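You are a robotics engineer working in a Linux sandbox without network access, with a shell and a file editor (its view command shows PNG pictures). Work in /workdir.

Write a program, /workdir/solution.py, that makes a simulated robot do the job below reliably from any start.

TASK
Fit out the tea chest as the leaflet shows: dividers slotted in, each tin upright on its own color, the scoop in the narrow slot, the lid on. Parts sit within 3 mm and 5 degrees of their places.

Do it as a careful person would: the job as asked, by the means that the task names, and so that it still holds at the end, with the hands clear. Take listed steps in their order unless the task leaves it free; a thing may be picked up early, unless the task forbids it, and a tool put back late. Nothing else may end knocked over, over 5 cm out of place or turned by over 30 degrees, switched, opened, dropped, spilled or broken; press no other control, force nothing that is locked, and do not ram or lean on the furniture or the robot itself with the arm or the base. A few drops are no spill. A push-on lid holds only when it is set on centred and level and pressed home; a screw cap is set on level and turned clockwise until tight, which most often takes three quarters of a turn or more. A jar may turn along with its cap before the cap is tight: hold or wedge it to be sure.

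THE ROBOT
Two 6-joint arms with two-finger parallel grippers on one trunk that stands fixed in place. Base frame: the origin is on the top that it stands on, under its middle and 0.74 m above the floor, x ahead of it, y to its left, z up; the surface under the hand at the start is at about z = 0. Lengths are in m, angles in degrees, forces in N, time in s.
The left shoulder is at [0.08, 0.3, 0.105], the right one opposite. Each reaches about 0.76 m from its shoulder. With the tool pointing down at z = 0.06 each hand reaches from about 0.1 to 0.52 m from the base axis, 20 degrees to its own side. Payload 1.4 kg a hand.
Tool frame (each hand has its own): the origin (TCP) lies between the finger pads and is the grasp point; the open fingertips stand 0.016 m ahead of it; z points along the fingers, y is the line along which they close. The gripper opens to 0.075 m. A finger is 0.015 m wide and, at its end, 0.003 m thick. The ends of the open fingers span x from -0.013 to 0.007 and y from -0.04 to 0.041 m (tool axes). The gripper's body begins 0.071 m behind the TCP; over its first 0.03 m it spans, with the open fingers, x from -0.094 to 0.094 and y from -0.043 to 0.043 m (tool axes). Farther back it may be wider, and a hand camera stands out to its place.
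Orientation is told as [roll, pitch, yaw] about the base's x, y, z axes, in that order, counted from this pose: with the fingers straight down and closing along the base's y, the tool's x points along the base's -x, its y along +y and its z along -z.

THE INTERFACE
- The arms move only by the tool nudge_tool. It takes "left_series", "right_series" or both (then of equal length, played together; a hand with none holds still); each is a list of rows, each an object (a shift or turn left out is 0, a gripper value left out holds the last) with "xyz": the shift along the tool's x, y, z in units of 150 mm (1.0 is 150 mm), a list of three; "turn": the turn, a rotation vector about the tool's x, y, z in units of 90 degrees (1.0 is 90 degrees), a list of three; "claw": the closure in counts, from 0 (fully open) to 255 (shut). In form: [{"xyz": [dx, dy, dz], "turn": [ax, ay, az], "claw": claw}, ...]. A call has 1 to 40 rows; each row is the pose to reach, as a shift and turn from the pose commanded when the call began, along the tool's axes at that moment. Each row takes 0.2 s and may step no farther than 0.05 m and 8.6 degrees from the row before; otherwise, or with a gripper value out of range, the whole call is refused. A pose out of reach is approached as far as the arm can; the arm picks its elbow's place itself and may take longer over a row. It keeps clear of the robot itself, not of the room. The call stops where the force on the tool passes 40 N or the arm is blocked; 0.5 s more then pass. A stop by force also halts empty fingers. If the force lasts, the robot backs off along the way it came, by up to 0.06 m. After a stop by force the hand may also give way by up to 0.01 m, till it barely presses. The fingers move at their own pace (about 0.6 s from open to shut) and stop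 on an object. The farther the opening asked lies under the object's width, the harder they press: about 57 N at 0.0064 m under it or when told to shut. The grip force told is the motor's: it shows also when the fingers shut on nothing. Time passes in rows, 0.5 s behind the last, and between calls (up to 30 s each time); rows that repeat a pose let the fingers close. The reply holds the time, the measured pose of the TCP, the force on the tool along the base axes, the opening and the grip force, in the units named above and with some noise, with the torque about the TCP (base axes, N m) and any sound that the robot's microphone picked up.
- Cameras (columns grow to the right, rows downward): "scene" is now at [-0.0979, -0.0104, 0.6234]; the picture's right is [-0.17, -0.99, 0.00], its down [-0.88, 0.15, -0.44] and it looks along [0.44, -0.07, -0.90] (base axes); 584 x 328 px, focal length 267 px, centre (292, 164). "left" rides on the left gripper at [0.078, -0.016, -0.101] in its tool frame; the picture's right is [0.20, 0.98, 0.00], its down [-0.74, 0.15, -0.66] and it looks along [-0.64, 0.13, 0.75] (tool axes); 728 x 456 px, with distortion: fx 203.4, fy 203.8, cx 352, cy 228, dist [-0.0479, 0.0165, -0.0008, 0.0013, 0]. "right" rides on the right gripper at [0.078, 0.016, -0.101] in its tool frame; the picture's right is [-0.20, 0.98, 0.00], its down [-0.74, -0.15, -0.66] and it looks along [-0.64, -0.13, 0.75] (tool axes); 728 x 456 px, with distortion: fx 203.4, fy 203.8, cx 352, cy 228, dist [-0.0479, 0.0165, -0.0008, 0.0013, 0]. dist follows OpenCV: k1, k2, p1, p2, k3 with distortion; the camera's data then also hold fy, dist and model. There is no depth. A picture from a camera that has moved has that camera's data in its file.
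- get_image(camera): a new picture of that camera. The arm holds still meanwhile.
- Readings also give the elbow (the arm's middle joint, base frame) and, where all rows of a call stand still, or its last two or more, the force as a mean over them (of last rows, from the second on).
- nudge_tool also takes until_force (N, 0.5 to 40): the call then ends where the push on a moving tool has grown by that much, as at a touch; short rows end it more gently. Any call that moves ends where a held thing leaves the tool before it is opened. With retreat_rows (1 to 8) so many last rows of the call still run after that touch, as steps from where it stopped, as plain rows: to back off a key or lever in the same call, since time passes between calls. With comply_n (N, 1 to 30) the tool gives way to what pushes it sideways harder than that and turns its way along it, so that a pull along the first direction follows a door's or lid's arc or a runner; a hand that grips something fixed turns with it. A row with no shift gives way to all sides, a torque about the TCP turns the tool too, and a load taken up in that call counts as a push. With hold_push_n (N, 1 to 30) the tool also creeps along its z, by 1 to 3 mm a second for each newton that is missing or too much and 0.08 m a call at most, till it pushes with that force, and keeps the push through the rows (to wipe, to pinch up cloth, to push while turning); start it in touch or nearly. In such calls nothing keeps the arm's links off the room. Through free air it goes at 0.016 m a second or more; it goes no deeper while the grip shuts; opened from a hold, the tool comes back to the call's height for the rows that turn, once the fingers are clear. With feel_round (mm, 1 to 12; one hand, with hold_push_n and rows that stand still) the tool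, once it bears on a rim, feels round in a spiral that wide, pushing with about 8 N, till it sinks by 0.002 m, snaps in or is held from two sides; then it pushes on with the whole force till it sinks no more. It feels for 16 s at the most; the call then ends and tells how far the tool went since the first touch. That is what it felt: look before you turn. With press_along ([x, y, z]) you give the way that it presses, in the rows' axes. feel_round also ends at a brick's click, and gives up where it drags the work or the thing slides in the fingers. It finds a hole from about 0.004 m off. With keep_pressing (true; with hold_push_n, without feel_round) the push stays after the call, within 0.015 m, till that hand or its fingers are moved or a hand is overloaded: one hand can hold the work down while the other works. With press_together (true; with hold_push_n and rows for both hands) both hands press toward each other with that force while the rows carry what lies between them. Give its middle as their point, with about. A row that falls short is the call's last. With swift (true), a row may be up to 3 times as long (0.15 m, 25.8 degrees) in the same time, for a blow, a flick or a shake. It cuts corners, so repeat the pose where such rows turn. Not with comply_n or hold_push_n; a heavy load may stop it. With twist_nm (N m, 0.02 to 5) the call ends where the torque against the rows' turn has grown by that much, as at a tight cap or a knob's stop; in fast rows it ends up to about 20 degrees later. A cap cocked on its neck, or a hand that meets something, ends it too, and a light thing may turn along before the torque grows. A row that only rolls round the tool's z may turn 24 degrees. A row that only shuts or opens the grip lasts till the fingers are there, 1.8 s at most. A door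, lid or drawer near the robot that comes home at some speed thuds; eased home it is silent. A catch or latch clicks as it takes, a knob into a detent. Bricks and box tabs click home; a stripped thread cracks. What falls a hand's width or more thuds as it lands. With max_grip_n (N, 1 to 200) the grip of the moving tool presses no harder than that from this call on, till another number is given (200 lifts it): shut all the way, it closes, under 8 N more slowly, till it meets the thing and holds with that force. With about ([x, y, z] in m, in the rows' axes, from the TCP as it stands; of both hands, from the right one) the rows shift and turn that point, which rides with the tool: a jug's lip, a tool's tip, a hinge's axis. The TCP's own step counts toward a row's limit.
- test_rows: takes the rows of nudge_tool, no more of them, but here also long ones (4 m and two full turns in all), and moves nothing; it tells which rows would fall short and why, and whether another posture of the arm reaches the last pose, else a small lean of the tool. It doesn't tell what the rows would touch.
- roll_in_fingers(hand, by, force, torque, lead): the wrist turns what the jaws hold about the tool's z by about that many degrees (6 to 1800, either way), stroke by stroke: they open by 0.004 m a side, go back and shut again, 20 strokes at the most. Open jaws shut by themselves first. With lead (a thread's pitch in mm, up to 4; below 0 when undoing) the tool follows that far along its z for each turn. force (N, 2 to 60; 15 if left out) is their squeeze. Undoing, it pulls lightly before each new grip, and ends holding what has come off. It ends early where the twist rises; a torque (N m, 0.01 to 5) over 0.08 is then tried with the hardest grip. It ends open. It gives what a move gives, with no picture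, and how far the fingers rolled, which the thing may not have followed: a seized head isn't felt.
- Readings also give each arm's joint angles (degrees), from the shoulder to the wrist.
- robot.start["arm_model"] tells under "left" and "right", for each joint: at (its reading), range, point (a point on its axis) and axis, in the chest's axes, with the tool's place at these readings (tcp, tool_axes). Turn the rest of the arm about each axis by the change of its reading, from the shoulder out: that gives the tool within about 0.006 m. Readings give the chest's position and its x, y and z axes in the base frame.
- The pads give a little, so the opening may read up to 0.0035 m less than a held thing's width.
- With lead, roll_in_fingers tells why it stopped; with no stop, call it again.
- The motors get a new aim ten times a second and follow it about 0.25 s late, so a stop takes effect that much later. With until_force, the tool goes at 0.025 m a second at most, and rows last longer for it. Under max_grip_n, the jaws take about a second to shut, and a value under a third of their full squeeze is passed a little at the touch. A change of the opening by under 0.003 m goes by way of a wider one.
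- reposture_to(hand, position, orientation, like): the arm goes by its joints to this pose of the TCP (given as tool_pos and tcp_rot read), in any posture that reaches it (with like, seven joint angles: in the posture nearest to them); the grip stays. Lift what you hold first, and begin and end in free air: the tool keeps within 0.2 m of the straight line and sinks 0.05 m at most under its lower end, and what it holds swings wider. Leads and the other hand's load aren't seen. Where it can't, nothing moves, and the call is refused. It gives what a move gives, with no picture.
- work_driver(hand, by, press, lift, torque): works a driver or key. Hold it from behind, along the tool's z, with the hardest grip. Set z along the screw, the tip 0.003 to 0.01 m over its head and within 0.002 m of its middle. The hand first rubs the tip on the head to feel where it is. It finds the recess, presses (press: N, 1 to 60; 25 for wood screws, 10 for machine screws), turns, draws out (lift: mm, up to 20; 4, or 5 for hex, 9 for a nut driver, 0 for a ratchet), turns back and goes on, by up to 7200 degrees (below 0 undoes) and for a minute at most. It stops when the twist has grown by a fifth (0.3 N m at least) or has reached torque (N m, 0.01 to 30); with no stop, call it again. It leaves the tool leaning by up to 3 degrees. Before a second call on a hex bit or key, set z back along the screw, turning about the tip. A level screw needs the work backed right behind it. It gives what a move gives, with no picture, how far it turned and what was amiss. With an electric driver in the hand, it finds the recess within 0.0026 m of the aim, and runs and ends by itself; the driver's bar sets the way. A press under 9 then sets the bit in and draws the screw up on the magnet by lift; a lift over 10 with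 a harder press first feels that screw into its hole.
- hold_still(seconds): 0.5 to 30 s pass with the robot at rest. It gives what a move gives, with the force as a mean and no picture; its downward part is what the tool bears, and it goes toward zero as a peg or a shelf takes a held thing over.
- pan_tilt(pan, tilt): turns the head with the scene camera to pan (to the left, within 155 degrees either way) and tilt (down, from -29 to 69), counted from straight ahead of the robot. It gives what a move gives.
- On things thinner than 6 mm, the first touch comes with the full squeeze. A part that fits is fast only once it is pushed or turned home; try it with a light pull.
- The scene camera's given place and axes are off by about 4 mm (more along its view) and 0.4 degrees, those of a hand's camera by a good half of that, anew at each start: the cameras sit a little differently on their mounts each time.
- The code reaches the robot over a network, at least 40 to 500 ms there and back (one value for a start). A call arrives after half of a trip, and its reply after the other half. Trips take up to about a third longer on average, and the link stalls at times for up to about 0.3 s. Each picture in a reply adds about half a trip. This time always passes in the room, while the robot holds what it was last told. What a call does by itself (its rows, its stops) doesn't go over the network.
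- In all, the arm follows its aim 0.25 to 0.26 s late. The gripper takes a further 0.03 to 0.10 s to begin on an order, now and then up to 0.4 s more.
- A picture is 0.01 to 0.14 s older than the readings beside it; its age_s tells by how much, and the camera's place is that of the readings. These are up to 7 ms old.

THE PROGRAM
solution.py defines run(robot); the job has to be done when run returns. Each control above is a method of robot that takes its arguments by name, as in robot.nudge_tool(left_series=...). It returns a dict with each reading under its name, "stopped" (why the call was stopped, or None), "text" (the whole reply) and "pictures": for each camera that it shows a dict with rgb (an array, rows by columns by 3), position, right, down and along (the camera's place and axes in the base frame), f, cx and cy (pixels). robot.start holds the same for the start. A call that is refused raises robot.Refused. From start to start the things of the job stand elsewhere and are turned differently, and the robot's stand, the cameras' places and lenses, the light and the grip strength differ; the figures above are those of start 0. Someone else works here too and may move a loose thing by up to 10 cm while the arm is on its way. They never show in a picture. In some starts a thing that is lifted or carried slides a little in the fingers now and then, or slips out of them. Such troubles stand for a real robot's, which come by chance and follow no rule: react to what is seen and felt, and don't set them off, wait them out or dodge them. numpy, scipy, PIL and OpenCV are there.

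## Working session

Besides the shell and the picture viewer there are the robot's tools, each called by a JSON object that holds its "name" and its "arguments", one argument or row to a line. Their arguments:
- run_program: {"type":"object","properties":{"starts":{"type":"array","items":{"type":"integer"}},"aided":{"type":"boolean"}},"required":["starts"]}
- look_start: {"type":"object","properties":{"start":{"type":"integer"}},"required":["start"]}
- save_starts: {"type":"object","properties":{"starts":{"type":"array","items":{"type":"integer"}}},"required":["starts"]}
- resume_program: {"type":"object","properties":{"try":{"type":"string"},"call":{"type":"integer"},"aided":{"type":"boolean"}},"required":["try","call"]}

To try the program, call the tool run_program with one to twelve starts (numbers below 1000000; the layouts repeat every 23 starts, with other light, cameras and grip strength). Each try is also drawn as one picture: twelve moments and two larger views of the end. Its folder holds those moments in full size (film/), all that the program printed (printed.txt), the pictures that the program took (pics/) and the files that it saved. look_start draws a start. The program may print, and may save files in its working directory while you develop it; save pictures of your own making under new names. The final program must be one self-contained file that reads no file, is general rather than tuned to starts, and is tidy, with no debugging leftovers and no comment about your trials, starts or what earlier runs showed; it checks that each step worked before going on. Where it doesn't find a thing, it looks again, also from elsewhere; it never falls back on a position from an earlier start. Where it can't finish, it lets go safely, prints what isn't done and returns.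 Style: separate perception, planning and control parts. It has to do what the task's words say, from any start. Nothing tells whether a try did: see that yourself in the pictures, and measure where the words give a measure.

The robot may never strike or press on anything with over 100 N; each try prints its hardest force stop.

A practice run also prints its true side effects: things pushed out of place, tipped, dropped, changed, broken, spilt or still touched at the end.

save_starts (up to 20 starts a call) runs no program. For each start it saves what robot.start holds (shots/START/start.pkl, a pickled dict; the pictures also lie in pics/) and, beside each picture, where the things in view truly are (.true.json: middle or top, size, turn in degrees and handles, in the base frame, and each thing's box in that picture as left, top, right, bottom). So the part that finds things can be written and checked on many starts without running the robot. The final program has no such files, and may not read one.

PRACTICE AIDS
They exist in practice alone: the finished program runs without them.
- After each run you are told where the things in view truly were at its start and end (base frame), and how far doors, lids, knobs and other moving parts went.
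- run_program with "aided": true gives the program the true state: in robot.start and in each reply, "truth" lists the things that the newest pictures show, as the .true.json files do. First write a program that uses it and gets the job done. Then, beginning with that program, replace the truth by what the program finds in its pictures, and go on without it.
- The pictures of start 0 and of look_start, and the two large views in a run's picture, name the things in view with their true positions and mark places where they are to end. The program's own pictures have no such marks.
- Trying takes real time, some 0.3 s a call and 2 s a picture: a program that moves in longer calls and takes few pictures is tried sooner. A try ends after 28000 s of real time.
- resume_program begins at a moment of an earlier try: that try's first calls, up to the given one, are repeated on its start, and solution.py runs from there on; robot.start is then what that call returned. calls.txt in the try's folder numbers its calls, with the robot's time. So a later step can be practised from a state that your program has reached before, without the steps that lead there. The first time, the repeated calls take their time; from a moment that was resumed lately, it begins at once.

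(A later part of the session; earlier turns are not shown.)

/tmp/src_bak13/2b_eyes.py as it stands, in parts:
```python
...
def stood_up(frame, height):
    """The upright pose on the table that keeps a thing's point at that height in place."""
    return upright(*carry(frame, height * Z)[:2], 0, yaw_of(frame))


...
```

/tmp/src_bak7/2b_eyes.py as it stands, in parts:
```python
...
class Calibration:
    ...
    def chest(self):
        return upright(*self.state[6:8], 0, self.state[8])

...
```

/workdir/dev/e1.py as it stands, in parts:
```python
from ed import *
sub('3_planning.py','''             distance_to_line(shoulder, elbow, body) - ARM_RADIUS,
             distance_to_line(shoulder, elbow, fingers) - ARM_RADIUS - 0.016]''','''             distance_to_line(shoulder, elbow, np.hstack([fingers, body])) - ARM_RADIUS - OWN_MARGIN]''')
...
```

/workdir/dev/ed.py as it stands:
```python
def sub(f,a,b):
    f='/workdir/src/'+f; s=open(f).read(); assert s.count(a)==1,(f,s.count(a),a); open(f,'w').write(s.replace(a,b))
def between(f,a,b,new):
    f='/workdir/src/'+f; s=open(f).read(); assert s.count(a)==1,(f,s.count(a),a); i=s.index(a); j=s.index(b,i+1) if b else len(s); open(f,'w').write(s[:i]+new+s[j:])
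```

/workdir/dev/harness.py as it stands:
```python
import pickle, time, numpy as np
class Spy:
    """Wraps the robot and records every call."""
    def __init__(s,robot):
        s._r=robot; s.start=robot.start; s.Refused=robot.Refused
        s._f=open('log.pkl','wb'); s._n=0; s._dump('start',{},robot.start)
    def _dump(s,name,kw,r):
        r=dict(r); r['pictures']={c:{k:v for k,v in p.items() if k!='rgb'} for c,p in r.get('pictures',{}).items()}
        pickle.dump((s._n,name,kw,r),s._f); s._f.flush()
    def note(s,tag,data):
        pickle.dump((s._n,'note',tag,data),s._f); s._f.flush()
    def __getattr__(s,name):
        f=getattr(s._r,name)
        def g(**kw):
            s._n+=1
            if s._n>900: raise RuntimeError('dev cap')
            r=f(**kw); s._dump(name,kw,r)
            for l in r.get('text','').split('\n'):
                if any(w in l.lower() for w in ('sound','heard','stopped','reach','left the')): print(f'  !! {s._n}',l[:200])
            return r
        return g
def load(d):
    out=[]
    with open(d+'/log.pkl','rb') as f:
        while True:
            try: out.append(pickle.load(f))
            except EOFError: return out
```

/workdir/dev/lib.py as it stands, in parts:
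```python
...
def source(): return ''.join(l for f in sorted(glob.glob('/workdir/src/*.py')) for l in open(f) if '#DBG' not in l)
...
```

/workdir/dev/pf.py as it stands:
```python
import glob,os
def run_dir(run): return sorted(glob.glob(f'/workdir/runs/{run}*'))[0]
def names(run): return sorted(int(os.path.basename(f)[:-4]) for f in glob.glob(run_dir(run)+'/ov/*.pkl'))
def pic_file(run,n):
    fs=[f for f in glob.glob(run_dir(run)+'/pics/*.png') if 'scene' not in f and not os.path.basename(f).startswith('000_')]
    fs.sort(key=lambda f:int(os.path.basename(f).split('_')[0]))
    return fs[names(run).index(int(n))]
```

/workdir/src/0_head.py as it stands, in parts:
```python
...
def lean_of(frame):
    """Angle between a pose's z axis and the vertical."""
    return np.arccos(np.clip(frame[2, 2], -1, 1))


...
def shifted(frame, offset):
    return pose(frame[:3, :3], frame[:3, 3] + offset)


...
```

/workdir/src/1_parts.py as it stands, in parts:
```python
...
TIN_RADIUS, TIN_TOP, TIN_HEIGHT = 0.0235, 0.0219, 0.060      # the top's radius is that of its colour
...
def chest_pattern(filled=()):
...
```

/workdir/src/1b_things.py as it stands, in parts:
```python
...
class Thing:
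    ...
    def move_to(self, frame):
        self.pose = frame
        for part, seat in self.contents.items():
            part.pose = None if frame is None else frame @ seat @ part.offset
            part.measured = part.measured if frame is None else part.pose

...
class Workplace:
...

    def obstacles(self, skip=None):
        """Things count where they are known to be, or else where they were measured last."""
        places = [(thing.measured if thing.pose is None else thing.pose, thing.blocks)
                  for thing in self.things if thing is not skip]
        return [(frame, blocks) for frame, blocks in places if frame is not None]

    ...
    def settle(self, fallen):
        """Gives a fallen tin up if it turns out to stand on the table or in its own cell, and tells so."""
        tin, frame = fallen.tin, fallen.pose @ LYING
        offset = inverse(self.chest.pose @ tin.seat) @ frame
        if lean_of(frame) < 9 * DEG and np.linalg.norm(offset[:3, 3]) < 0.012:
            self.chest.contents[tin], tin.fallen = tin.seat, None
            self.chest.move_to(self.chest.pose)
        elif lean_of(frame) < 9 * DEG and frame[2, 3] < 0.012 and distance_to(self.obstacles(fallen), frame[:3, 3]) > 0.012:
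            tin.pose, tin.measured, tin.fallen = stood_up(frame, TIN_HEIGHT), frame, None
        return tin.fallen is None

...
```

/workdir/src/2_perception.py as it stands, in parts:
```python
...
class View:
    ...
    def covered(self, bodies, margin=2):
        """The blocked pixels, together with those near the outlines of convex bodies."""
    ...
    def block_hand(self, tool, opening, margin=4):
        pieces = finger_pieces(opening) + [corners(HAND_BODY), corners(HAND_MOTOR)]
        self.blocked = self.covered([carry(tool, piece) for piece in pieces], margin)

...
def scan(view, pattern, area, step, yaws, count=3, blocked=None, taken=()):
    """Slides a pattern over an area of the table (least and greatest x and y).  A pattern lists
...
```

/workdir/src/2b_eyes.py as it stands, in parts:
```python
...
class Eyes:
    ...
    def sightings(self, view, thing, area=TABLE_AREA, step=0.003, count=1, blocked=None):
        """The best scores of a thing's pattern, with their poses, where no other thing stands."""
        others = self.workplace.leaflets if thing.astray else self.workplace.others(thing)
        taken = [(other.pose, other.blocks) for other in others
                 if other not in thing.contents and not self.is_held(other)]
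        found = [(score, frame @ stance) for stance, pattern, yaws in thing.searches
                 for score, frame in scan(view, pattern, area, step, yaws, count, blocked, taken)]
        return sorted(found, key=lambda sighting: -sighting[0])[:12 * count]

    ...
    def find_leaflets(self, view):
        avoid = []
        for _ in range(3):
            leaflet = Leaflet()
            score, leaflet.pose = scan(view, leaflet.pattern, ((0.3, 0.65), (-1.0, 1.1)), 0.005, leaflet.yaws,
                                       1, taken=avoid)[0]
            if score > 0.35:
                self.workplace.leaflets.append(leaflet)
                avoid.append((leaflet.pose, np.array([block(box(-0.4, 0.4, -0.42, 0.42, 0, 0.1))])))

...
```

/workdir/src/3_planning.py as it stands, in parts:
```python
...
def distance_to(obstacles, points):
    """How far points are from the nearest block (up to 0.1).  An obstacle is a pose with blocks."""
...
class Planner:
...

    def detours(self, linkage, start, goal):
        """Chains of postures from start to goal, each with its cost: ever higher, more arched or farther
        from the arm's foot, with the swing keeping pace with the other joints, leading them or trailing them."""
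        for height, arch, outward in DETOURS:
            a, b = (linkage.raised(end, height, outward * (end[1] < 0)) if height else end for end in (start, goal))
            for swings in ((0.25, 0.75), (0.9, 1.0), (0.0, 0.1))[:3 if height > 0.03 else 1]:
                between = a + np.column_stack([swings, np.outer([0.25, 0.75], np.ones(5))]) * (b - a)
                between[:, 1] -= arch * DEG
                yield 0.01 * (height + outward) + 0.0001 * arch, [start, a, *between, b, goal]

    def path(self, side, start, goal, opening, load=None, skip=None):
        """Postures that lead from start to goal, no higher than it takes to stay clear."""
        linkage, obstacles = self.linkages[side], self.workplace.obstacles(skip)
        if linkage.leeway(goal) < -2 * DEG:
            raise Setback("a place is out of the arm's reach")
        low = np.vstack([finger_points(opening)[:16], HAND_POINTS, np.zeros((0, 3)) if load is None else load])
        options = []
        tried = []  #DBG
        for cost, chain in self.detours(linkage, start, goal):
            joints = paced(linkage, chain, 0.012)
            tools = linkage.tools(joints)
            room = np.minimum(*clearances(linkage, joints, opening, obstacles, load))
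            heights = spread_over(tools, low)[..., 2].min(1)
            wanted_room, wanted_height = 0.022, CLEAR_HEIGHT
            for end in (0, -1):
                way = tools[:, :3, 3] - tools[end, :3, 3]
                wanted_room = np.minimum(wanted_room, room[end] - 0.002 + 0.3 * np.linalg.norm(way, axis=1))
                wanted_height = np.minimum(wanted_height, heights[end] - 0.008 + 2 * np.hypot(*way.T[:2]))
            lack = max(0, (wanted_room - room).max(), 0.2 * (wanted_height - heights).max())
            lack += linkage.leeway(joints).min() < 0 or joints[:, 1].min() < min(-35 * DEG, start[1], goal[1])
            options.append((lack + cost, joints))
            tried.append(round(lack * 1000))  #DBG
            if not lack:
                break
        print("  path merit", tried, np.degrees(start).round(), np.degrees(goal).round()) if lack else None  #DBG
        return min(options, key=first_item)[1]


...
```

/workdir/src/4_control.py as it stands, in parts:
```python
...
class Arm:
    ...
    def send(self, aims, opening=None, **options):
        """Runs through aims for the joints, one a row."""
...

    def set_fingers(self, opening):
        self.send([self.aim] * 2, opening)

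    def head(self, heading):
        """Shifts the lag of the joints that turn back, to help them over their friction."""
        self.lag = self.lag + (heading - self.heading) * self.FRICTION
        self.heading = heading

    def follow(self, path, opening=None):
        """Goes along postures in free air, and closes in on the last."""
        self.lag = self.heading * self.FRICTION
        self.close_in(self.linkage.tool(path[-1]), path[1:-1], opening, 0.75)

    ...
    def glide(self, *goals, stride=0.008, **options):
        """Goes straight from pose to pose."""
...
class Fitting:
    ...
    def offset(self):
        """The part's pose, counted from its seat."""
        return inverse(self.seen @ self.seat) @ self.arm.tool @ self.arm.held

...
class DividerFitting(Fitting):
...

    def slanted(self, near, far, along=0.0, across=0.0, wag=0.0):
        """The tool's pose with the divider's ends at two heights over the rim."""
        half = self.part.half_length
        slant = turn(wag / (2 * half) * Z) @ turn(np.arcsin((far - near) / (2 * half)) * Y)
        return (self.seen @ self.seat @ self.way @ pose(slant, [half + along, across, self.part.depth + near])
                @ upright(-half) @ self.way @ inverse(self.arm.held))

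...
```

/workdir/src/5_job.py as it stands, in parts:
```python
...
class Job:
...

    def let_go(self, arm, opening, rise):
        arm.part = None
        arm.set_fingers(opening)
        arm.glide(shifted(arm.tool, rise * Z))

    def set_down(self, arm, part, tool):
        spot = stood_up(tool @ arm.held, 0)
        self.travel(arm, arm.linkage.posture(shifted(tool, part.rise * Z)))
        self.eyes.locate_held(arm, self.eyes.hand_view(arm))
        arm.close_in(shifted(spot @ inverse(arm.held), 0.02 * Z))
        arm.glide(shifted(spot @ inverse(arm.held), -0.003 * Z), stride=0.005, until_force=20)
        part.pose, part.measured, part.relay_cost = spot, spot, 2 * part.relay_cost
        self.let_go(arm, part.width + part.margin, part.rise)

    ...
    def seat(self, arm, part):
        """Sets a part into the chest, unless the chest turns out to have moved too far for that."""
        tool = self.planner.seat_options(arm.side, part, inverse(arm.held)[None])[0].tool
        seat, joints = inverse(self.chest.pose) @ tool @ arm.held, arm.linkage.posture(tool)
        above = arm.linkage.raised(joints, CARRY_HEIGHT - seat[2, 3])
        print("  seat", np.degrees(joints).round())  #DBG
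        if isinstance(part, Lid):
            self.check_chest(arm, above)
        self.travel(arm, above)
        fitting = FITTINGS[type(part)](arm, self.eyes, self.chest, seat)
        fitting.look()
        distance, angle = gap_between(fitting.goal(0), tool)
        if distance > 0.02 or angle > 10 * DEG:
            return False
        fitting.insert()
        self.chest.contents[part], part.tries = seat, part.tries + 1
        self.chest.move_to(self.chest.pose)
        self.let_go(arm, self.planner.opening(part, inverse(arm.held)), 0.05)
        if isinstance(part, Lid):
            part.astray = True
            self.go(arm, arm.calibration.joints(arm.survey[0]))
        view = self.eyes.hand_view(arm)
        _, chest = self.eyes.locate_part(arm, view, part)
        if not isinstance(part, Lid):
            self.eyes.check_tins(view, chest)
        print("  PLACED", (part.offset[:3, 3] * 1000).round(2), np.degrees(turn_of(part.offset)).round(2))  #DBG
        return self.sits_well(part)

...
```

```bash
cd /workdir; sed -n 1,294p src/1_parts.py
```

```text
# ======================================================================================
# What the things look like.  Each has its origin in the middle of its foot.
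# ======================================================================================

FLOOR, LEDGE, RIM = 0.008, 0.039, 0.046      # heights in the chest
PITCH, CELLS_Y, SLOT_Y = 0.057, 0.022, -0.0587
TIN_RADIUS, TIN_TOP, TIN_HEIGHT = 0.0235, 0.0219, 0.060      # the top's radius is that of its colour
TIN_BAND = (0.0048, 0.0445)      # a tin's side shows its colour between these heights
LYING = pose(turn(np.pi / 2 * Y), [-TIN_HEIGHT / 2, 0, TIN_RADIUS])      # a fallen tin, with its cap toward x
DIVIDER_HEIGHT, DIVIDER_HALF = 0.038, 0.0025
REST_PITCH, REST_TOP = 0.036, 0.008
LID_TOP, KNOB_TOP, KNOB_RADIUS = 0.0415, 0.064, 0.011
HANDLE_HALF, HANDLE_TOP, BOWL = 0.0065, 0.017, 0.019      # the scoop's bowl begins at that x

# The leaflet's cells, as (column, row), in the order of its steps.
CELLS = {"blue": (1, 1), "green": (0, 1), "red": (-1, 1),
         "black": (1, -1), "purple": (0, -1), "yellow": (-1, -1)}

# Mixes of red, green and blue (relative to the table) in which a thing stands out.  Those of the
# colours are zero or less for the table, for steel and for white.
PALE = np.array([1, 1, 1]) / 3
TINTS = {"red": np.array([0.9, -0.5, -0.4]), "green": np.array([-0.85, 1.0, -0.2]),
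         "blue": np.array([-0.9, 0.0, 0.66]), "yellow": np.array([0.4, 0.4, -0.8]),
         "purple": np.array([0.2, -1.0, 0.68]), "black": -PALE,
         "scoop": np.array([1.0, 0.1, -1.1])}
IN_SHADOW = 0.6      # leniency for edges that a shadow can turn from light to dark


def cell_centre(colour):
    column, row = CELLS[colour]
    return np.array([column * PITCH, CELLS_Y + row * PITCH / 2])


def line(start, end, side, tint=PALE, leniency=0.0, spacing=0.004):
    """Samples of a straight edge, one row each: place, direction, the side on which the tint is
    stronger, the tint, and how much any other change of colour counts as well."""
    start, end = np.array(start, float), np.array(end, float)
    length = np.linalg.norm(end - start)
    along = (end - start) / length
    count = int(length / spacing) + 1
    trim = min(0.0015, length / 3)
    steps = np.linspace(trim, length - trim, count) if count > 1 else np.array([length / 2])
    rest = np.tile(np.r_[along, side, tint, leniency], (count, 1))
    return np.hstack([start + steps[:, None] * along, rest])


def rectangle(x, y, z, half_x, half_y, tint=PALE, leniency=0.0):
    """A level outline whose inside has more of the tint."""
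    return np.vstack(
        [line([x - half_x, y + s * half_y, z], [x + half_x, y + s * half_y, z], -s * Y, tint, leniency)
         for s in (-1, 1)] +
        [line([x + s * half_x, y - half_y, z], [x + s * half_x, y + half_y, z], -s * X, tint, leniency)
         for s in (-1, 1)])


def loop(points, tint, side=None, spacing=0.003):
    """A level, closed curve that has more of the tint inside, or on the given side."""
    points = np.vstack([points, points[:1]])
    ends = np.r_[0, np.cumsum(np.linalg.norm(np.diff(points, axis=0), axis=1))]
    marks = np.linspace(0, ends[-1], round(ends[-1] / spacing), endpoint=False)
    places = np.column_stack([np.interp(marks, ends, column) for column in points.T])
    along = np.roll(places, -1, 0) - np.roll(places, 1, 0)
    along /= np.linalg.norm(along, axis=1, keepdims=True)
    sides = np.cross(Z, along) if side is None else np.tile(side, (len(places), 1))
    return np.hstack([places, along, sides, np.tile(np.r_[tint, 0], (len(places), 1))])


def oval(x0, x1, half_y, z, corner):
    """Points round a level rectangle with round corners."""
    rim = carry(upright(yaw=np.pi / 32), circle(corner, z, 32))
    rim[:, 0] += np.where(rim[:, 0] > 0, x1 - corner, x0 + corner)
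    rim[:, 1] += np.where(rim[:, 1] > 0, half_y - corner, corner - half_y)
    return rim


def rounded_block(x0, x1, half_y, height, corner, bevels):
    """Points on a block with round corners and softened lower and upper edges."""
    rims = []
    for angle in np.linspace(0, np.pi / 2, 4):
        for bevel, face, way in zip(bevels, (0, height), (1, -1)):
            inset, rise = bevel * (1 - np.sin(angle)), bevel * (1 - np.cos(angle))
            rims.append(oval(x0 + inset, x1 - inset, half_y - inset, face + way * rise, corner - inset))
    return np.vstack(rims)


class Shape:
    """A thing's look: fixed edges, rounded lumps (points, tint) whose outlines depend on the
    view, and the boxes that hide its edges.  Lumps of steel have no tint."""

    def __init__(self, edges=(), lumps=(), solids=()):
        self.edges = np.vstack([np.zeros((0, 13)), *edges])
        self.lumps = list(lumps)
        self.solids = np.array(solids).reshape(-1, 2, 3)

    def moved(self, frame):
        """The same shape set into another by a pose that turns it by quarter turns only."""
        edges = self.edges.copy()
        edges[:, :3] = carry(frame, edges[:, :3])
        edges[:, 3:6] = edges[:, 3:6] @ frame[:3, :3].T
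        edges[:, 6:9] = edges[:, 6:9] @ frame[:3, :3].T
        return Shape([edges], [(carry(frame, points), tint) for points, tint in self.lumps],
                     [np.sort(carry(frame, solid), 0) for solid in self.solids])

    def __add__(self, other):
        return Shape([self.edges, other.edges], self.lumps + other.lumps,
                     [*self.solids, *other.solids])


def chest_shape(filled=()):
    """The chest; the patches of the filled cells are covered."""
    inner, back, front, groove = 0.0832, 0.0767, -0.0327, 0.003
    lip_x, lip_y, slot_half = 0.0899, 0.0834, 0.018
    top = RIM - 0.0004
    edges = [rectangle(0, 0, top, lip_x, lip_y),
             rectangle(0, 0, LEDGE, 0.095, 0.0885, -PALE),
             rectangle(0, 0, 0, 0.095, 0.0885, -PALE),
             rectangle(0, SLOT_Y, top, inner, slot_half, -PALE)]
    for colour in CELLS:
        if colour not in filled:
            edges += [rectangle(*cell_centre(colour), FLOOR, 0.0222, 0.0222),
                      rectangle(*cell_centre(colour), FLOOR, 0.0195, 0.0195, -PALE)]
    walls = [(s * X, s * inner * X, Y, [front, CELLS_Y, back]) for s in (-1, 1)]
    walls += [(s * Y, y * Y, X, [-inner, -PITCH / 2, PITCH / 2, inner])
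              for s, y in ((1, back), (-1, front))]
    for out, face, along, stops in walls:
        for i, (a, b) in enumerate(zip(stops, stops[1:])):
            a, b = a + groove * (i > 0), b - groove * (i < len(stops) - 2)
            edges.append(line(face + a * along + top * Z, face + b * along + top * Z, out))
        for stop in stops[1:-1]:
            for s in (-1, 1):
                mouth = face + (stop + s * groove) * along + top * Z
                edges += [line(mouth, mouth + 0.004 * out, s * along),
                          line(mouth, mouth - 0.033 * Z, s * along)]
    solids = [box(-0.095, 0.095, -0.0885, 0.0885, 0, FLOOR),
              box(-lip_x, lip_x, back, lip_y, 0, top),
              box(-lip_x, lip_x, SLOT_Y + slot_half, front, 0, top),
              box(-lip_x, lip_x, -lip_y, SLOT_Y - slot_half, 0, top)]
    for s in (-1, 1):
        solids += [box(s * inner, s * lip_x, -lip_y, lip_y, 0, top),
                   box(s * lip_x, s * 0.095, -0.0885, 0.0885, 0, LEDGE),
                   box(-0.095, 0.095, s * lip_y, s * 0.0885, 0, LEDGE)]
    return Shape(edges, solids=solids)


def divider_shape(half_length, top_notches=(), bottom_notches=()):
    """On top, a darker strip of end grain shows at each end and beside each notch."""
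    half, top, notch, grain = DIVIDER_HALF, DIVIDER_HEIGHT, 0.0029, 0.00125

    def pieces(notches):
        stops = [-half_length] + [x + s * notch for x in notches for s in (-1, 1)] + [half_length]
        return list(zip(stops[::2], stops[1::2]))

    def across(x, side):
        return line([x, -half, top], [x, half, top], side * X, PALE, IN_SHADOW, 0.002)

    edges, solids = [], [box(-half_length, half_length, -half, half, top / 2 - 0.001, top / 2 + 0.001)]
    for a, b in pieces(top_notches):
        edges += [line([a, s * half, top], [b, s * half, top], -s * Y, PALE, IN_SHADOW, 0.002) for s in (-1, 1)]
        edges += [across(x + s * inset, s) for x, s in ((a, 1), (b, -1)) for inset in (0, grain)]
        solids.append(box(a, b, -half, half, top / 2, top))
    for a, b in pieces(bottom_notches):
        edges += [line([a, s * half, 0], [b, s * half, 0], Z, leniency=1) for s in (-1, 1)]
        solids.append(box(a, b, -half, half, 0, top / 2))
    for x in bottom_notches:
        edges += [across(x + s * (notch + inset), s * side) for s in (-1, 1) for inset, side in ((0, -1), (grain, 1))]
    return Shape(edges, solids=solids)


def rest_shape():
    edges = [rectangle(0, 0, z, 0.055, 0.05, -PALE, IN_SHADOW) for z in (0.001, REST_TOP - 0.001)]
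    return Shape(edges, solids=[box(-0.055, 0.055, -0.05, 0.05, 0, REST_TOP - 0.001)])


def tin_shape(colour):
    """The colour shows on top, and between the steel of the cap and that of the foot."""
    rings = [(TIN_TOP, TIN_HEIGHT, None), (0.0234, TIN_BAND[1], -Z), (0.0233, TIN_BAND[0], Z)]
    core = [box(-x, x, -y, y, 0, TIN_HEIGHT + 0.0003) for x, y, _ in circle(TIN_RADIUS + 0.0002, 0, 32)[1:8]]
    return Shape([loop(circle(radius, z, 96), TINTS[colour], side) for radius, z, side in rings], solids=core)


def fallen_tin_shape(colour):
    rims = [circle(TIN_RADIUS, z) for z in (0, *TIN_BAND, TIN_HEIGHT)]
    drums = zip(map(np.vstack, zip(rims, rims[1:])), (None, TINTS[colour], None))
    return (tin_shape(colour) + Shape(lumps=drums)).moved(LYING)


def scoop_shape():
    tint = TINTS["scoop"]
    handle = rounded_block(-0.075, BOWL + 0.004, HANDLE_HALF, HANDLE_TOP, 0.0035, (0.003, 0.0007))
    bowl = rounded_block(BOWL, 0.075, 0.015, 0.018, 0.0125, (0.0085, 0.0003))
    return Shape([loop(oval(BOWL + 0.0026, 0.0726, 0.0125, 0.0184, 0.011), -PALE)], [(handle, tint), (bowl, tint)])


def lid_shape():
    edges = [rectangle(0, 0, LID_TOP, 0.0713, 0.0648),
             rectangle(0, 0, 0.04, 0.095, 0.0885, leniency=1),
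             rectangle(0, 0, 0, 0.095, 0.0885, -PALE)]
    return Shape(edges, solids=[box(-0.095, 0.095, -0.0885, 0.0885, 0, 0.04)])


# A pattern lists likenesses, each with a weight and the spots where it is expected.


def moved_pattern(pattern, frame):
    return [(name, weight, carry(frame, spots)) for name, weight, spots in pattern]


def frame_spots(half_x, half_y, z, count=9):
    xs, ys = np.linspace(-half_x, half_x, count), np.linspace(-half_y, half_y, count)
    return np.vstack([grid(xs, [-half_y, half_y], [z]), grid([-half_x, half_x], ys[1:-1], [z])])


def chest_pattern(filled=()):
    pattern = [("bright", 0.6, frame_spots(0.087, 0.081, RIM)),
               ("bright", 0.2, grid(np.linspace(-0.07, 0.07, 8), [-0.0367], [RIM])),
               ("bright", -0.6, frame_spots(0.094, 0.088, LEDGE + 0.002)),
               ("bright", -0.2, grid(np.linspace(-0.07, 0.07, 8), [SLOT_Y], [RIM]))]
    for colour in CELLS:
        spots = circle(0.016, FLOOR + TIN_HEIGHT * (colour in filled), 8)
        pattern.append((colour, 0.17, spots + np.r_[cell_centre(colour), 0]))
    return pattern


def divider_pattern(rows, foot):
    """Dividers that stand side by side at a height, each given by its half length and its y."""
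    top = foot + DIVIDER_HEIGHT
    tops = np.vstack([grid(np.arange(0.004 - half, half, 0.009), [y], [top]) for half, y in rows])
    ends = np.vstack([grid([-half - 0.014, -half - 0.007, half + 0.007, half + 0.014], [y], [top])
                      for half, y in rows])
    return [("bright", 1.3, tops), ("bright", -1.0, np.vstack([tops + 0.008 * Y, tops - 0.008 * Y])),
            ("bright", -0.3, ends), ("maple", 0.2, tops)]


def rest_pattern(rows):
    plate = grid(np.linspace(-0.048, 0.048, 6), [-0.046, -0.018, 0.018, 0.046], [REST_TOP])
    if rows:
        return divider_pattern(rows, REST_TOP) + [("walnut", 0.3, plate)]
    return [("walnut", 1.0, plate), ("walnut", -1.0, frame_spots(0.064, 0.059, REST_TOP))]


def tin_pattern(colour):
    """A tin's top: a white label between two segments of its colour."""
    label = grid(np.linspace(-0.013, 0.013, 5), [-0.002, 0.002], [TIN_HEIGHT])
    segments = np.vstack([grid([-0.009, 0, 0.009], [-0.014, 0.014], [TIN_HEIGHT]),
                          grid([0], [-0.018, 0.018], [TIN_HEIGHT])])
    contrast = {"black": 0.7, "yellow": 0.1}.get(colour, 0.3)
    return [("bright", contrast, label), ("bright", -contrast, segments), (colour, 1.1 - contrast, segments),
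            (colour, -0.3, label), (colour, -0.4, circle(0.03, TIN_HEIGHT, 12))]


def fallen_tin_pattern(colour, frame):
    """What shows from above of a tin at a pose: two rings of its colour, between which the label
    may or may not show, and one of its ends."""
    up, side, rise = frame[2, :2], np.linalg.norm(frame[2, :2]), frame[2, 2]

    def band(*heights):
        spots = np.vstack([circle(TIN_RADIUS, z, 16) for z in heights])
        return spots[spots[:, :2] @ up > 0.5 * side * TIN_RADIUS - 1e-9]

    share, label = (side + 0.25) / (side + 0.25 + 0.8 * max(rise, 0)), circle(0.002, TIN_HEIGHT, 3)
    pattern = [(colour, 0.9 * share, band(0.008, 0.041)), (colour, 0.2 * share, band(0.018, 0.03)),
               (colour, -0.3, band(0.053))]
    if rise > 0.1:
        pattern += [(colour, 1.1 * (1 - share), circle(0.018, TIN_HEIGHT, 12)),
                    (colour, -0.3 * (1 - share), label), ("bright", 0.2 * (1 - share), label)]
    if rise < -0.1:
        pattern.append((colour, 0.4 * rise, circle(0.014, 0, 8)))
    surroundings = frame_spots(side * TIN_HEIGHT / 2 + abs(rise) * TIN_RADIUS + 0.012, 0.036, 0, 5)
    return moved_pattern(pattern, frame) + [(colour, -0.6, carry(frame, TIN_HEIGHT / 2 * Z) + surroundings)]


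def tin_spots(heights, end, radii):
    """Spots round a fallen tin's side and on its top (end 1) or foot (end -1), with the ways they face."""
    spots = [circle(TIN_RADIUS, z, 24) for z in heights] + [circle(r, TIN_HEIGHT * (end > 0), 12) for r in radii]
    ways = [circle(1, 0, 24)] * len(heights) + [circle(0, end, 12)] * len(radii)
    return carry(LYING, np.vstack(spots)), np.vstack(ways) @ LYING[:3, :3].T


def tin_shell(depth):
    """Points that lie that deep in a fallen tin."""
    heights = np.linspace(depth, TIN_HEIGHT - depth, 7)
    return carry(LYING, np.vstack([circle(TIN_RADIUS - depth, z, 16) for z in heights]))


def scoop_pattern():
    handle, bowl = np.arange(-0.07, 0.012, 0.008), np.arange(0.028, 0.07, 0.008)
    flanks = grid(handle, [-0.015, 0.015], [0.008])
    around = np.vstack([grid(bowl, [-0.025, 0.025], [0.008]), grid([-0.085, 0.085], [-0.004, 0, 0.004], [0.008])])
    return [("warm", 0.9, grid(handle, [-0.002, 0.002], [0.012])), ("warm", -0.9, flanks),
            ("warm", 0.55, grid(bowl, [-0.011, 0, 0.011], [0.012])), ("warm", -0.55, around),
            ("table", 0.25, grid(handle, [-0.025, 0.025], [0]))]
```

```bash
cd /workdir; cat src/2_perception.py; sed -n 312,326p src/4_control.py; python3 -m pyflakes --version; python3 -m flake8 --version; python3 -m pylint --version
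```

```text
# ======================================================================================
# Perception
# ======================================================================================

Fit = namedtuple("Fit", "pose support points")


class View:
    """A picture with its camera.  Its colours are counted relative to the table's."""

    TABLE = grid(np.arange(0.0, 0.52, 0.008), np.arange(-0.6, 0.6, 0.008), [0.0])

    def __init__(self, picture):
        axes = np.array([picture["right"], picture["down"], picture["along"]], float).T
        self.pose = pose(nearest_rotation(axes), picture["position"])
        self.focal = np.array([picture["f"], picture.get("fy", picture["f"])], float)
        self.centre = np.array([picture["cx"], picture["cy"]], float)
        self.distortion = picture.get("dist", [0.0] * 5)
        self.rgb = cv2.GaussianBlur(np.asarray(picture["rgb"], np.float32), (0, 0), 0.6)
        self.size = np.array(self.rgb.shape[1::-1])
        self.blocked = np.zeros(self.rgb.shape[:2], np.uint8)
        self._maps = {}

    def rays(self, points):
        """Undistorted picture coordinates of points, and their depths."""
        local = carry(inverse(self.pose), points)
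        return local[..., :2] / np.maximum(local[..., 2:], 1e-3), local[..., 2]

    def pixels(self, points):
        flat = np.clip(self.rays(points)[0], -4, 4)
        x, y = flat[..., 0], flat[..., 1]
        k1, k2, p1, p2, k3 = self.distortion
        r2 = x * x + y * y
        gain = 1 + r2 * (k1 + r2 * (k2 + r2 * k3))
        bent = np.stack([x * gain + 2 * p1 * x * y + p2 * (r2 + 2 * x * x),
                         y * gain + p1 * (r2 + 2 * y * y) + 2 * p2 * x * y], -1)
        return bent * self.focal + self.centre

    def shows(self, points, blocked=None):
        """Which points lie in the picture and aren't behind something that was marked."""
        pixels = np.rint(self.pixels(points)).astype(int)
        inside = ((pixels >= 3) & (pixels < self.size - 3)).all(-1) & (self.rays(points)[1] > 0.02)
        pixels = np.clip(pixels, 0, self.size - 1)
        blocked = self.blocked if blocked is None else blocked
        return inside & (blocked[pixels[..., 1], pixels[..., 0]] == 0)

    def apart(self, shape, a, b):
        """By how many pixels a shape's edges differ between two poses, on average."""
        points = np.vstack([shape.edges, lump_outlines(self, shape, a)])[:, :3]
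        points = points[self.shows(carry(a, points))]
        gaps = np.linalg.norm(self.pixels(carry(a, points)) - self.pixels(carry(b, points)), axis=1)
        return gaps.mean() if len(gaps) else 0.0

    def covered(self, bodies, margin=2):
        """The blocked pixels, together with those near the outlines of convex bodies."""
        blocked = self.blocked.copy()
        for points in bodies:
            points = points[self.rays(points)[1] > 0.005]
            if len(points) < 3:
                continue
            hull = points[cv2.convexHull(self.rays(points)[0].astype(np.float32), returnPoints=False)[:, 0]]
            shares = np.linspace(0, 1, 6, endpoint=False)[:, None]
            rim = hull[:, None] + shares * (np.roll(hull, -1, 0) - hull)[:, None]
            outline = np.clip(self.pixels(rim.reshape(-1, 3)), -4000, 4000).round().astype(np.int32)
            cv2.fillPoly(blocked, [outline], 1)
            cv2.polylines(blocked, [outline], True, 1, 2 * margin + 1)
        return blocked

    def block_hand(self, tool, opening, margin=4):
        pieces = finger_pieces(opening) + [corners(HAND_BODY), corners(HAND_MOTOR)]
        self.blocked = self.covered([carry(tool, piece) for piece in pieces], margin)

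    @cached_property
    def relative(self):
        spots = np.rint(self.pixels(self.TABLE[self.shows(self.TABLE)])).astype(int)
        colours = self.rgb[spots[:, 1], spots[:, 0]] if len(spots) > 50 else self.rgb.reshape(-1, 3)
        return (self.rgb + 8) / (np.median(colours, 0).astype(np.float32) + 8)

    def likeness(self, name):
        """A picture of how much each pixel looks like a colour or a material."""
        if not self._maps:
            logs = np.log(self.relative)
            a, b, light = logs[..., 0] - logs[..., 1], logs[..., 2] - logs[..., 1], logs.mean(2)
            neutral = ramp(a, 0.06, -0.01) * ramp(a, -0.32, -0.22) * ramp(b, -0.02, 0.06) * ramp(b, 0.42, 0.3)
            self._maps = {
                "red": ramp(a, 0.25, 0.5) * ramp(b, 0.45, 0.3),
                "green": ramp(a, -0.2, -0.4) * ramp(b, 0.12, -0.02),
                "blue": ramp(b - a, 0.45, 0.75) * ramp(a, 0.0, -0.15) * ramp(b, 0.1, 0.25),
                "yellow": ramp(b, -0.3, -0.55) * ramp(a, 0.25, 0.15) * ramp(a, -0.25, -0.15),
                "purple": ramp(b, 0.28, 0.5) * ramp(a, -0.02, 0.1),
                "black": neutral * ramp(light, -0.2, -0.45),
                "dark": np.maximum(neutral * ramp(light, -0.2, -0.45), ramp(light, -0.9, -1.3) * ramp(a, 0.14, 0.07)
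                                   * ramp(a, -0.3, -0.2) * ramp(b, -0.08, -0.01) * ramp(b, 0.45, 0.33)),
                "bright": ramp(light, -0.6, 0.4),
                "white": neutral * ramp(light, -0.2, 0.1),
                "warm": ramp(a - b, -0.15, 0.45) * ramp(a, 0.45, 0.3) * ramp(a, -0.3, -0.15),
                "walnut": ramp(a, 0.03, 0.12) * ramp(light, -0.15, -0.4) * ramp(a, 0.55, 0.4),
                "maple": ramp(light, -0.1, 0.25) * ramp(b, 0.05, -0.03) * ramp(b, -0.35, -0.25)
                * ramp(a, 0.14, 0.08) * ramp(a, -0.14, -0.08),
                "table": ramp(np.hypot(a, b), 0.16, 0.08) * ramp(light, -0.6, -0.35),
            }
        return self._maps[name]

    def share(self, name, points):
        """The mean of a likeness at points that lie in the picture."""
        columns, rows = np.rint(self.pixels(points)).astype(int).T
        return self.likeness(name)[rows, columns].sum() / max(1, len(points))


def hidden_by(solids, points, eye, slack=0.0004):
    """Which points are hidden from the eye by boxes."""
    if not len(solids) or not len(points):
        return np.zeros(len(points), bool)
    way = eye - points
    way = np.where(np.abs(way) < 1e-9, 1e-9, way)[:, None]
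    a = (solids[:, 0] + slack - points[:, None]) / way
    b = (solids[:, 1] - slack - points[:, None]) / way
    enter, leave = np.minimum(a, b).max(2), np.maximum(a, b).min(2)
    return ((leave > np.maximum(enter, 0)) & (enter < 1)).any(1)


def lump_outlines(view, shape, frame, spacing=0.003):
    """Edge samples along the outer outline of a shape's lumps, in the shape's frame."""
    hulls = []
    for points, _ in shape.lumps:
        flat = view.rays(carry(frame, points))[0].astype(np.float32)
        order = cv2.convexHull(flat, returnPoints=False)[:, 0]
        hulls.append((points[order], flat[order]))
    found = [np.zeros((0, 13))]
    for i, (points, tint) in enumerate(shape.lumps):
        rim = np.vstack([hulls[i][0], hulls[i][0][:1]])
        lengths = np.linalg.norm(np.diff(rim, axis=0), axis=1)
        ends = np.cumsum(lengths)
        marks = np.arange(spacing / 2, ends[-1], spacing)
        piece = np.searchsorted(ends, marks)
        along = (rim[piece + 1] - rim[piece]) / lengths[piece, None]
        places = rim[piece + 1] - (ends[piece] - marks)[:, None] * along
        keep = np.ones(len(places), bool)
        flat = view.rays(carry(frame, places))[0]
        for other, (_, outline) in enumerate(hulls):
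            if other != i:
                keep &= [cv2.pointPolygonTest(outline, (float(x), float(y)), True) < -0.008 for x, y in flat]
        look = [0, 0, 0, IN_SHADOW] if tint is None else [*tint, 0]
        found.append(np.hstack([places, along, points.mean(0) - places, np.tile(look, (len(places), 1))])[keep])
    return np.vstack(found)


def match_edges(view, edges, frame, radius):
    """Looks across each edge sample for the edge in the picture.  Gives the pixel found, the
    edge's normal there, and its contrast as it would be in full light."""
    places = carry(frame, edges[:, :3])
    here = view.pixels(places)
    tangent = view.pixels(places + 1e-4 * edges[:, 3:6] @ frame[:3, :3].T) - here
    length = np.linalg.norm(tangent, axis=1, keepdims=True)
    tangent /= length + 1e-12
    normal = tangent[:, ::-1] * [-1, 1]
    side = view.pixels(places + 1e-4 * edges[:, 6:9] @ frame[:3, :3].T) - here
    normal *= np.where((side * normal).sum(1) < 0, -1, 1)[:, None]

    steps = np.arange(-radius - 1, radius + 1.01, 0.5)
    colours = 0
    for offset in (-1, 0, 1):
        spots = ((here + offset * tangent)[:, None] + steps[:, None] * normal[:, None]).astype(np.float32)
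        colours = colours + cv2.remap(view.relative, spots, None, cv2.INTER_CUBIC) / 3
    profile = np.einsum("nsc,nc->ns", colours, edges[:, 9:12])
    tinted = np.where(edges[:, 9:12].max(1, keepdims=True) > 0, np.maximum(profile, 0), profile)
    change = edges[:, 12:] * np.sqrt(np.square(colours[:, 2:] - colours[:, :-2]).mean(2))
    slope, steps = np.maximum(tinted[:, 2:] - tinted[:, :-2], change), steps[1:-1]
    peak = (slope[:, 1:-1] >= slope[:, :-2]) & (slope[:, 1:-1] > slope[:, 2:])
    merit = np.sqrt(slope[:, 1:-1]) * np.exp(-0.5 * (steps[1:-1] / radius) ** 2)
    best, rows = np.argmax(merit * peak, 1) + 1, np.arange(len(edges))
    contrast = slope[rows, best] * peak[rows, best - 1]

    # The tint tells which edge it is; the whole of its rise tells where that edge lies.
    slope = np.maximum(profile[:, 2:] - profile[:, :-2], change)
    for _ in range(3):
        best = np.clip(best + np.argmax([slope[rows, best + i] for i in (-1, 0, 1)], 0) - 1, 1, len(steps) - 2)
    a, b, c = slope[rows, best - 1], slope[rows, best], slope[rows, best + 1]
    offsets = steps[best] + 0.25 * np.clip((a - c) / np.minimum(a - 2 * b + c, -1e-9), -1, 1)
    light = 0.2 + 0.8 * ramp(colours[rows, best + 1].mean(1), 0, 1)
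    return here + offsets[:, None] * normal, normal, contrast / light


def fit_shape(view, shape, guess, spread, radii=(6, 4, 2.5, 1.5, 1.5), pivot=None, start=None,
              blocked=None, walls=None):
    """Moves a shape till its edges lie on those in the picture.

    spread holds how far it may be from the guess (three shifts, three turns, in the axes of the
    pivot); start is the first such offset to try; walls, a pose with boxes, may hide edges.
    The support of the result is the share of the visible edges that were found in place, with
    those that run along each of the shape's axes counting alike.
    """
    pivot = guess if pivot is None else pivot
    stiffness = np.diag(1 / np.square(spread))
    offset = np.zeros(6) if start is None else np.array(start, float)
    link, eye = inverse(pivot) @ guess, view.pose[:3, 3]

    def placed():
        return pivot @ pose(turn(offset[3:]), offset[:3]) @ link

    for radius in radii:
        frame = placed()
        edges = shape.edges[~hidden_by(shape.solids, shape.edges[:, :3], carry(inverse(frame), eye))]
        edges = np.vstack([edges, lump_outlines(view, shape, frame)])
        places = carry(frame, edges[:, :3])
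        seen = view.shows(places, blocked)
        if walls is not None:
            back = inverse(walls[0])
            seen &= ~hidden_by(walls[1], carry(back, places), carry(back, eye))
        if seen.sum() < 12:
            return Fit(guess, 0.0, 0)
        edges, places = edges[seen], places[seen]
        found, normal, contrast = match_edges(view, edges, frame, radius)
        trust = ramp(contrast, 0.015, 0.1)
        here = view.pixels(places)
        pull = np.stack([((view.pixels(places + 1e-5 * axis) - here) * normal).sum(1) / 1e-5
                         for axis in pivot[:3, :3].T], 1)
        arms = carry(inverse(pivot), places) - offset[:3]
        jacobian = np.hstack([pull, np.cross(arms, pull)])
        misfit = ((here - found) * normal).sum(1)
        for scale in (0.8, 0.5, 0.35, 0.35):
            weight = trust / (1 + (misfit / (scale * radius)) ** 2) ** 2 / (0.3 * radius) ** 2
            change = -np.linalg.solve(jacobian.T @ (jacobian * weight[:, None]) + stiffness,
                                      jacobian.T @ (weight * misfit) + stiffness @ offset)
            offset += change
            misfit += jacobian @ change
    agreeing = (np.abs(misfit) < 0.7) & (contrast > 0.03)
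    runs = np.abs(edges[:, 3:6]).argmax(1)
    return Fit(placed(), np.average(agreeing, weights=np.minimum(1, 30 / np.bincount(runs)[runs])), agreeing.sum())


def scan(view, pattern, area, step, yaws, count=3, blocked=None, taken=()):
    """Slides a pattern over an area of the table (least and greatest x and y).  A pattern lists
    likenesses, each with a weight and the spots where it's expected.  Gives the best scores
    with their poses, away from the places that are taken by obstacles."""
    pad = int(max(np.hypot(*points.T[:2]).max() for _, _, points in pattern) / step) + 2
    xs, ys = (np.arange(low - pad * step, high + (pad + 0.5) * step, step) for low, high in area)
    sights, layers = {}, []
    for name, weight, points in pattern:
        levels = np.round(points[:, 2] / 0.002) * 0.002
        for z in np.unique(levels):
            if z not in sights:
                plane = grid(xs, ys, [z]).reshape(len(xs), len(ys), 3)
                sights[z] = view.pixels(plane).astype(np.float32), view.shows(plane, blocked)
            layer = np.where(sights[z][1], cv2.remap(view.likeness(name), sights[z][0], None, cv2.INTER_LINEAR),
                             np.float32(0.3))
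            layers.append((layer * np.float32(weight / len(points)), points[levels == z]))
    rows, columns = len(xs) - 2 * pad, len(ys) - 2 * pad
    scores = np.zeros((len(yaws), rows, columns), np.float32)
    for score, yaw in zip(scores, yaws):
        for layer, points in layers:
            for i, j in np.rint(carry(upright(yaw=yaw), points)[:, :2] / step).astype(int) + pad:
                score += layer[i:i + rows, j:j + columns]
    room = distance_to(taken, grid(xs[pad:-pad], ys[pad:-pad], [0.004])).reshape(rows, columns)
    scores[:, room < 0.012] = -np.inf
    peaks, near = [], int(0.012 / step) + 1
    for _ in range(count):
        k, i, j = np.unravel_index(scores.argmax(), scores.shape)
        peaks.append((float(scores[k, i, j]), upright(xs[i + pad], ys[j + pad], 0, yaws[k])))
        alike = np.cos(np.asarray(yaws) - yaws[k]) > np.cos(25 * DEG)
        scores[alike, max(i - near, 0):i + near, max(j - near, 0):j + near] = -np.inf
    return peaks
        shares = np.linspace(0, 1, 41)[1:]
        steps = np.column_stack([np.interp(shares, np.array(stages)[:, 0], column)
                                 for column in np.array(stages).T[1:]])
        steps[:, 3:5] *= np.sin(2 * np.pi * cycles * shares)[:, None]
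        ends = np.outer([1, -1], self.part.half_length * X)
        self.arm.weave([self.slanted(*step[:5]) for step in steps],
                       steps[:, 5:] * (self.seen @ self.seat @ self.way)[:3, 0],
                       carry(self.arm.held @ self.way, ends[0]))
        self.glance()
        print("   ends", *((carry(self.way @ self.offset() @ self.way, ends) - ends - self.part.depth * Z) * 1000).round(1), "roll", round(turn_of(self.offset())[0] / DEG, 1), "chest", (self.chest.pose[:2, 3] * 1000).round(1))  #DBG
        return carry(self.way @ self.offset() @ self.way, ends) - ends - self.part.depth * Z

    @staticmethod
    def is_in(end):
        return end[2] < (-0.002 if abs(end[1]) < 0.0016 else -0.0035)
python3.13: No module named pyflakes
python3.13: No module named flake8
python3.13: No module named pylint
```

```bash
cd /workdir/dev; cat > lint.py <<'EOF'
import lib, ast, re, collections
s=lib.source(); t=ast.parse(s)
for i,l in enumerate(s.split('\n'),1):
    if len(l)>120: print('long',i,len(l),l.strip()[:80])
    if l!=l.rstrip(): print('trail',i)
words=collections.Counter()
for n in ast.walk(t):
    if isinstance(n,ast.Name) and isinstance(n.ctx,ast.Load): words[n.id]+=1
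    if isinstance(n,ast.Attribute) and isinstance(n.ctx,ast.Load): words[n.attr]+=1
for n in ast.walk(t):
    if isinstance(n,(ast.FunctionDef,ast.ClassDef)) and not words[n.name] and not n.name.startswith('__'): print('unused def',n.name)
    if isinstance(n,ast.Name) and isinstance(n.ctx,ast.Store) and not words[n.id] and n.id!='_': print('unused name',n.id,n.lineno)
    if isinstance(n,ast.Attribute) and isinstance(n.ctx,ast.Store) and not words[n.attr]: print('unused attr',n.attr,n.lineno)
    if isinstance(n,ast.FunctionDef):
        used={m.id for m in ast.walk(n) if isinstance(m,ast.Name) and isinstance(m.ctx,ast.Load)}
        for a in n.args.args:
            if a.arg not in used: print('unused arg',n.name,a.arg)
        for m in ast.walk(n):
            if isinstance(m,ast.Name) and isinstance(m.ctx,ast.Store) and m.id not in used and m.id!='_': print('unused local',n.name,m.id)
# defaults that are never overridden
defs={n.name:n for n in ast.walk(t) if isinstance(n,ast.FunctionDef) and n.args.defaults}
calls=collections.defaultdict(list)
for n in ast.walk(t):
    if isinstance(n,ast.Call): calls[getattr(n.func,'id',getattr(n.func,'attr',None))].append(n)
for name,d in defs.items():
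    args=[a.arg for a in d.args.args if a.arg!='self']
    for k in range(len(args)-len(d.args.defaults),len(args)):
        given=[len(c.args)>k or any(isinstance(a,ast.Starred) for a in c.args) or any(w.arg==args[k] for w in c.keywords) for c in calls[name]]
        if name!='__init__' and not any(given): print('never given',name,args[k])
        if name!='__init__' and given and all(given): print('always given',name,args[k])
print('prints',[ (i,l.strip()) for i,l in enumerate(s.split('\n'),1) if 'print(' in l])
print(len(s.split('\n')),'lines')
EOF
python3 lint.py
```

```text
long 829 124 elif lean_of(frame) < 9 * DEG and frame[2, 3] < 0.012 and distance_to(self.obsta
unused local scan score
unused local scan score
unused arg width_at grip
unused arg width_at self
unused arg detours self
unused arg enter attempt
unused arg let_go self
never given loop spacing
never given divider_shape top_notches
never given divider_shape bottom_notches
always given chest_pattern filled
never given hidden_by slack
never given lump_outlines spacing
always given scan count
always given scan taken
always given obstacles skip
always given covered margin
never given block_hand margin
always given path load
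always given path skip
always given follow opening
always given slanted along
prints [(2536, 'print(f"While withdrawing, {error}.")'), (2549, 'print(f"Stopped, as {error}.")'), (2552, 'print(f"Not in place: {\', \'.join(part.name for part in self.to_do())}.")')]
2557 lines
```

```bash
cd /workdir/dev; cat > /tmp/e.py <<'EOF'
from ed import *
f='1b_things.py'
between(f,'''        if lean_of(frame) < 9 * DEG and np.linalg.norm(offset''','''        return tin.fallen is None''','''        if lean_of(frame) > 9 * DEG:
            return False
        if np.linalg.norm(offset[:3, 3]) < 0.012:
            self.chest.contents[tin], tin.fallen = tin.seat, None
            self.chest.move_to(self.chest.pose)
        elif frame[2, 3] < 0.012 and distance_to(self.obstacles(fallen), frame[:3, 3]) > 0.012:
            tin.pose, tin.measured, tin.fallen = stood_up(frame, TIN_HEIGHT), frame, None
''')
sub(f,'def obstacles(self, skip=None):','def obstacles(self, skip):')
f='1_parts.py'
sub(f,'def chest_pattern(filled=()):','def chest_pattern(filled):')
f='2_perception.py'
sub(f,'def scan(view, pattern, area, step, yaws, count=3, blocked=None, taken=()):','def scan(view, pattern, area, step, yaws, count, taken, blocked=None):')
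sub(f,'def covered(self, bodies, margin=2):','def covered(self, bodies, margin):')
sub(f,'def block_hand(self, tool, opening, margin=4):','def block_hand(self, tool, opening):')
sub(f,'for piece in pieces], margin)','for piece in pieces], 4)')
f='2b_eyes.py'
sub(f,'yaws, count, blocked, taken)]','yaws, count, taken, blocked)]')
sub(f,'''0.005, leaflet.yaws,
                                       1, taken=avoid)[0]''','''0.005, leaflet.yaws,
                                       1, avoid)[0]''')
f='3_planning.py'
sub(f,'def path(self, side, start, goal, opening, load=None, skip=None):','def path(self, side, start, goal, opening, load, skip):')
sub(f,'''    def detours(self, linkage, start, goal):''','''    @staticmethod
    def detours(linkage, start, goal):''')
f='4_control.py'
sub(f,'def follow(self, path, opening=None):','def follow(self, path, opening):')
sub(f,'def slanted(self, near, far, along=0.0, across=0.0, wag=0.0):','def slanted(self, near, far, along, across=0.0, wag=0.0):')
sub(f,'''    def set_fingers(self, opening):
        self.send([self.aim] * 2, opening)
''','''    def set_fingers(self, opening):
        self.send([self.aim] * 2, opening)

    def let_go(self, opening, rise):
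        self.part = None
        self.set_fingers(opening)
        self.glide(shifted(self.tool, rise * Z))
''')
f='5_job.py'
sub(f,'''    def let_go(self, arm, opening, rise):
        arm.part = None
        arm.set_fingers(opening)
        arm.glide(shifted(arm.tool, rise * Z))

''','')
sub(f,'self.let_go(arm, part.width','arm.let_go(part.width')
sub(f,'self.let_go(arm, self.planner','arm.let_go(self.planner')
EOF
PYTHONPATH=.:$PYTHONPATH python3 /tmp/e.py; python3 lint.py; python3 -c "import lib; open('/workdir/solution.py','w').write(lib.source())"; cp ../solution.py cand_052.py
```

```text
unused local scan score
unused local scan score
unused arg width_at grip
unused arg width_at self
unused arg enter attempt
never given loop spacing
never given divider_shape top_notches
never given divider_shape bottom_notches
never given hidden_by slack
never given lump_outlines spacing
prints [(2539, 'print(f"While withdrawing, {error}.")'), (2552, 'print(f"Stopped, as {error}.")'), (2555, 'print(f"Not in place: {\', \'.join(part.name for part in self.to_do())}.")')]
2560 lines
```

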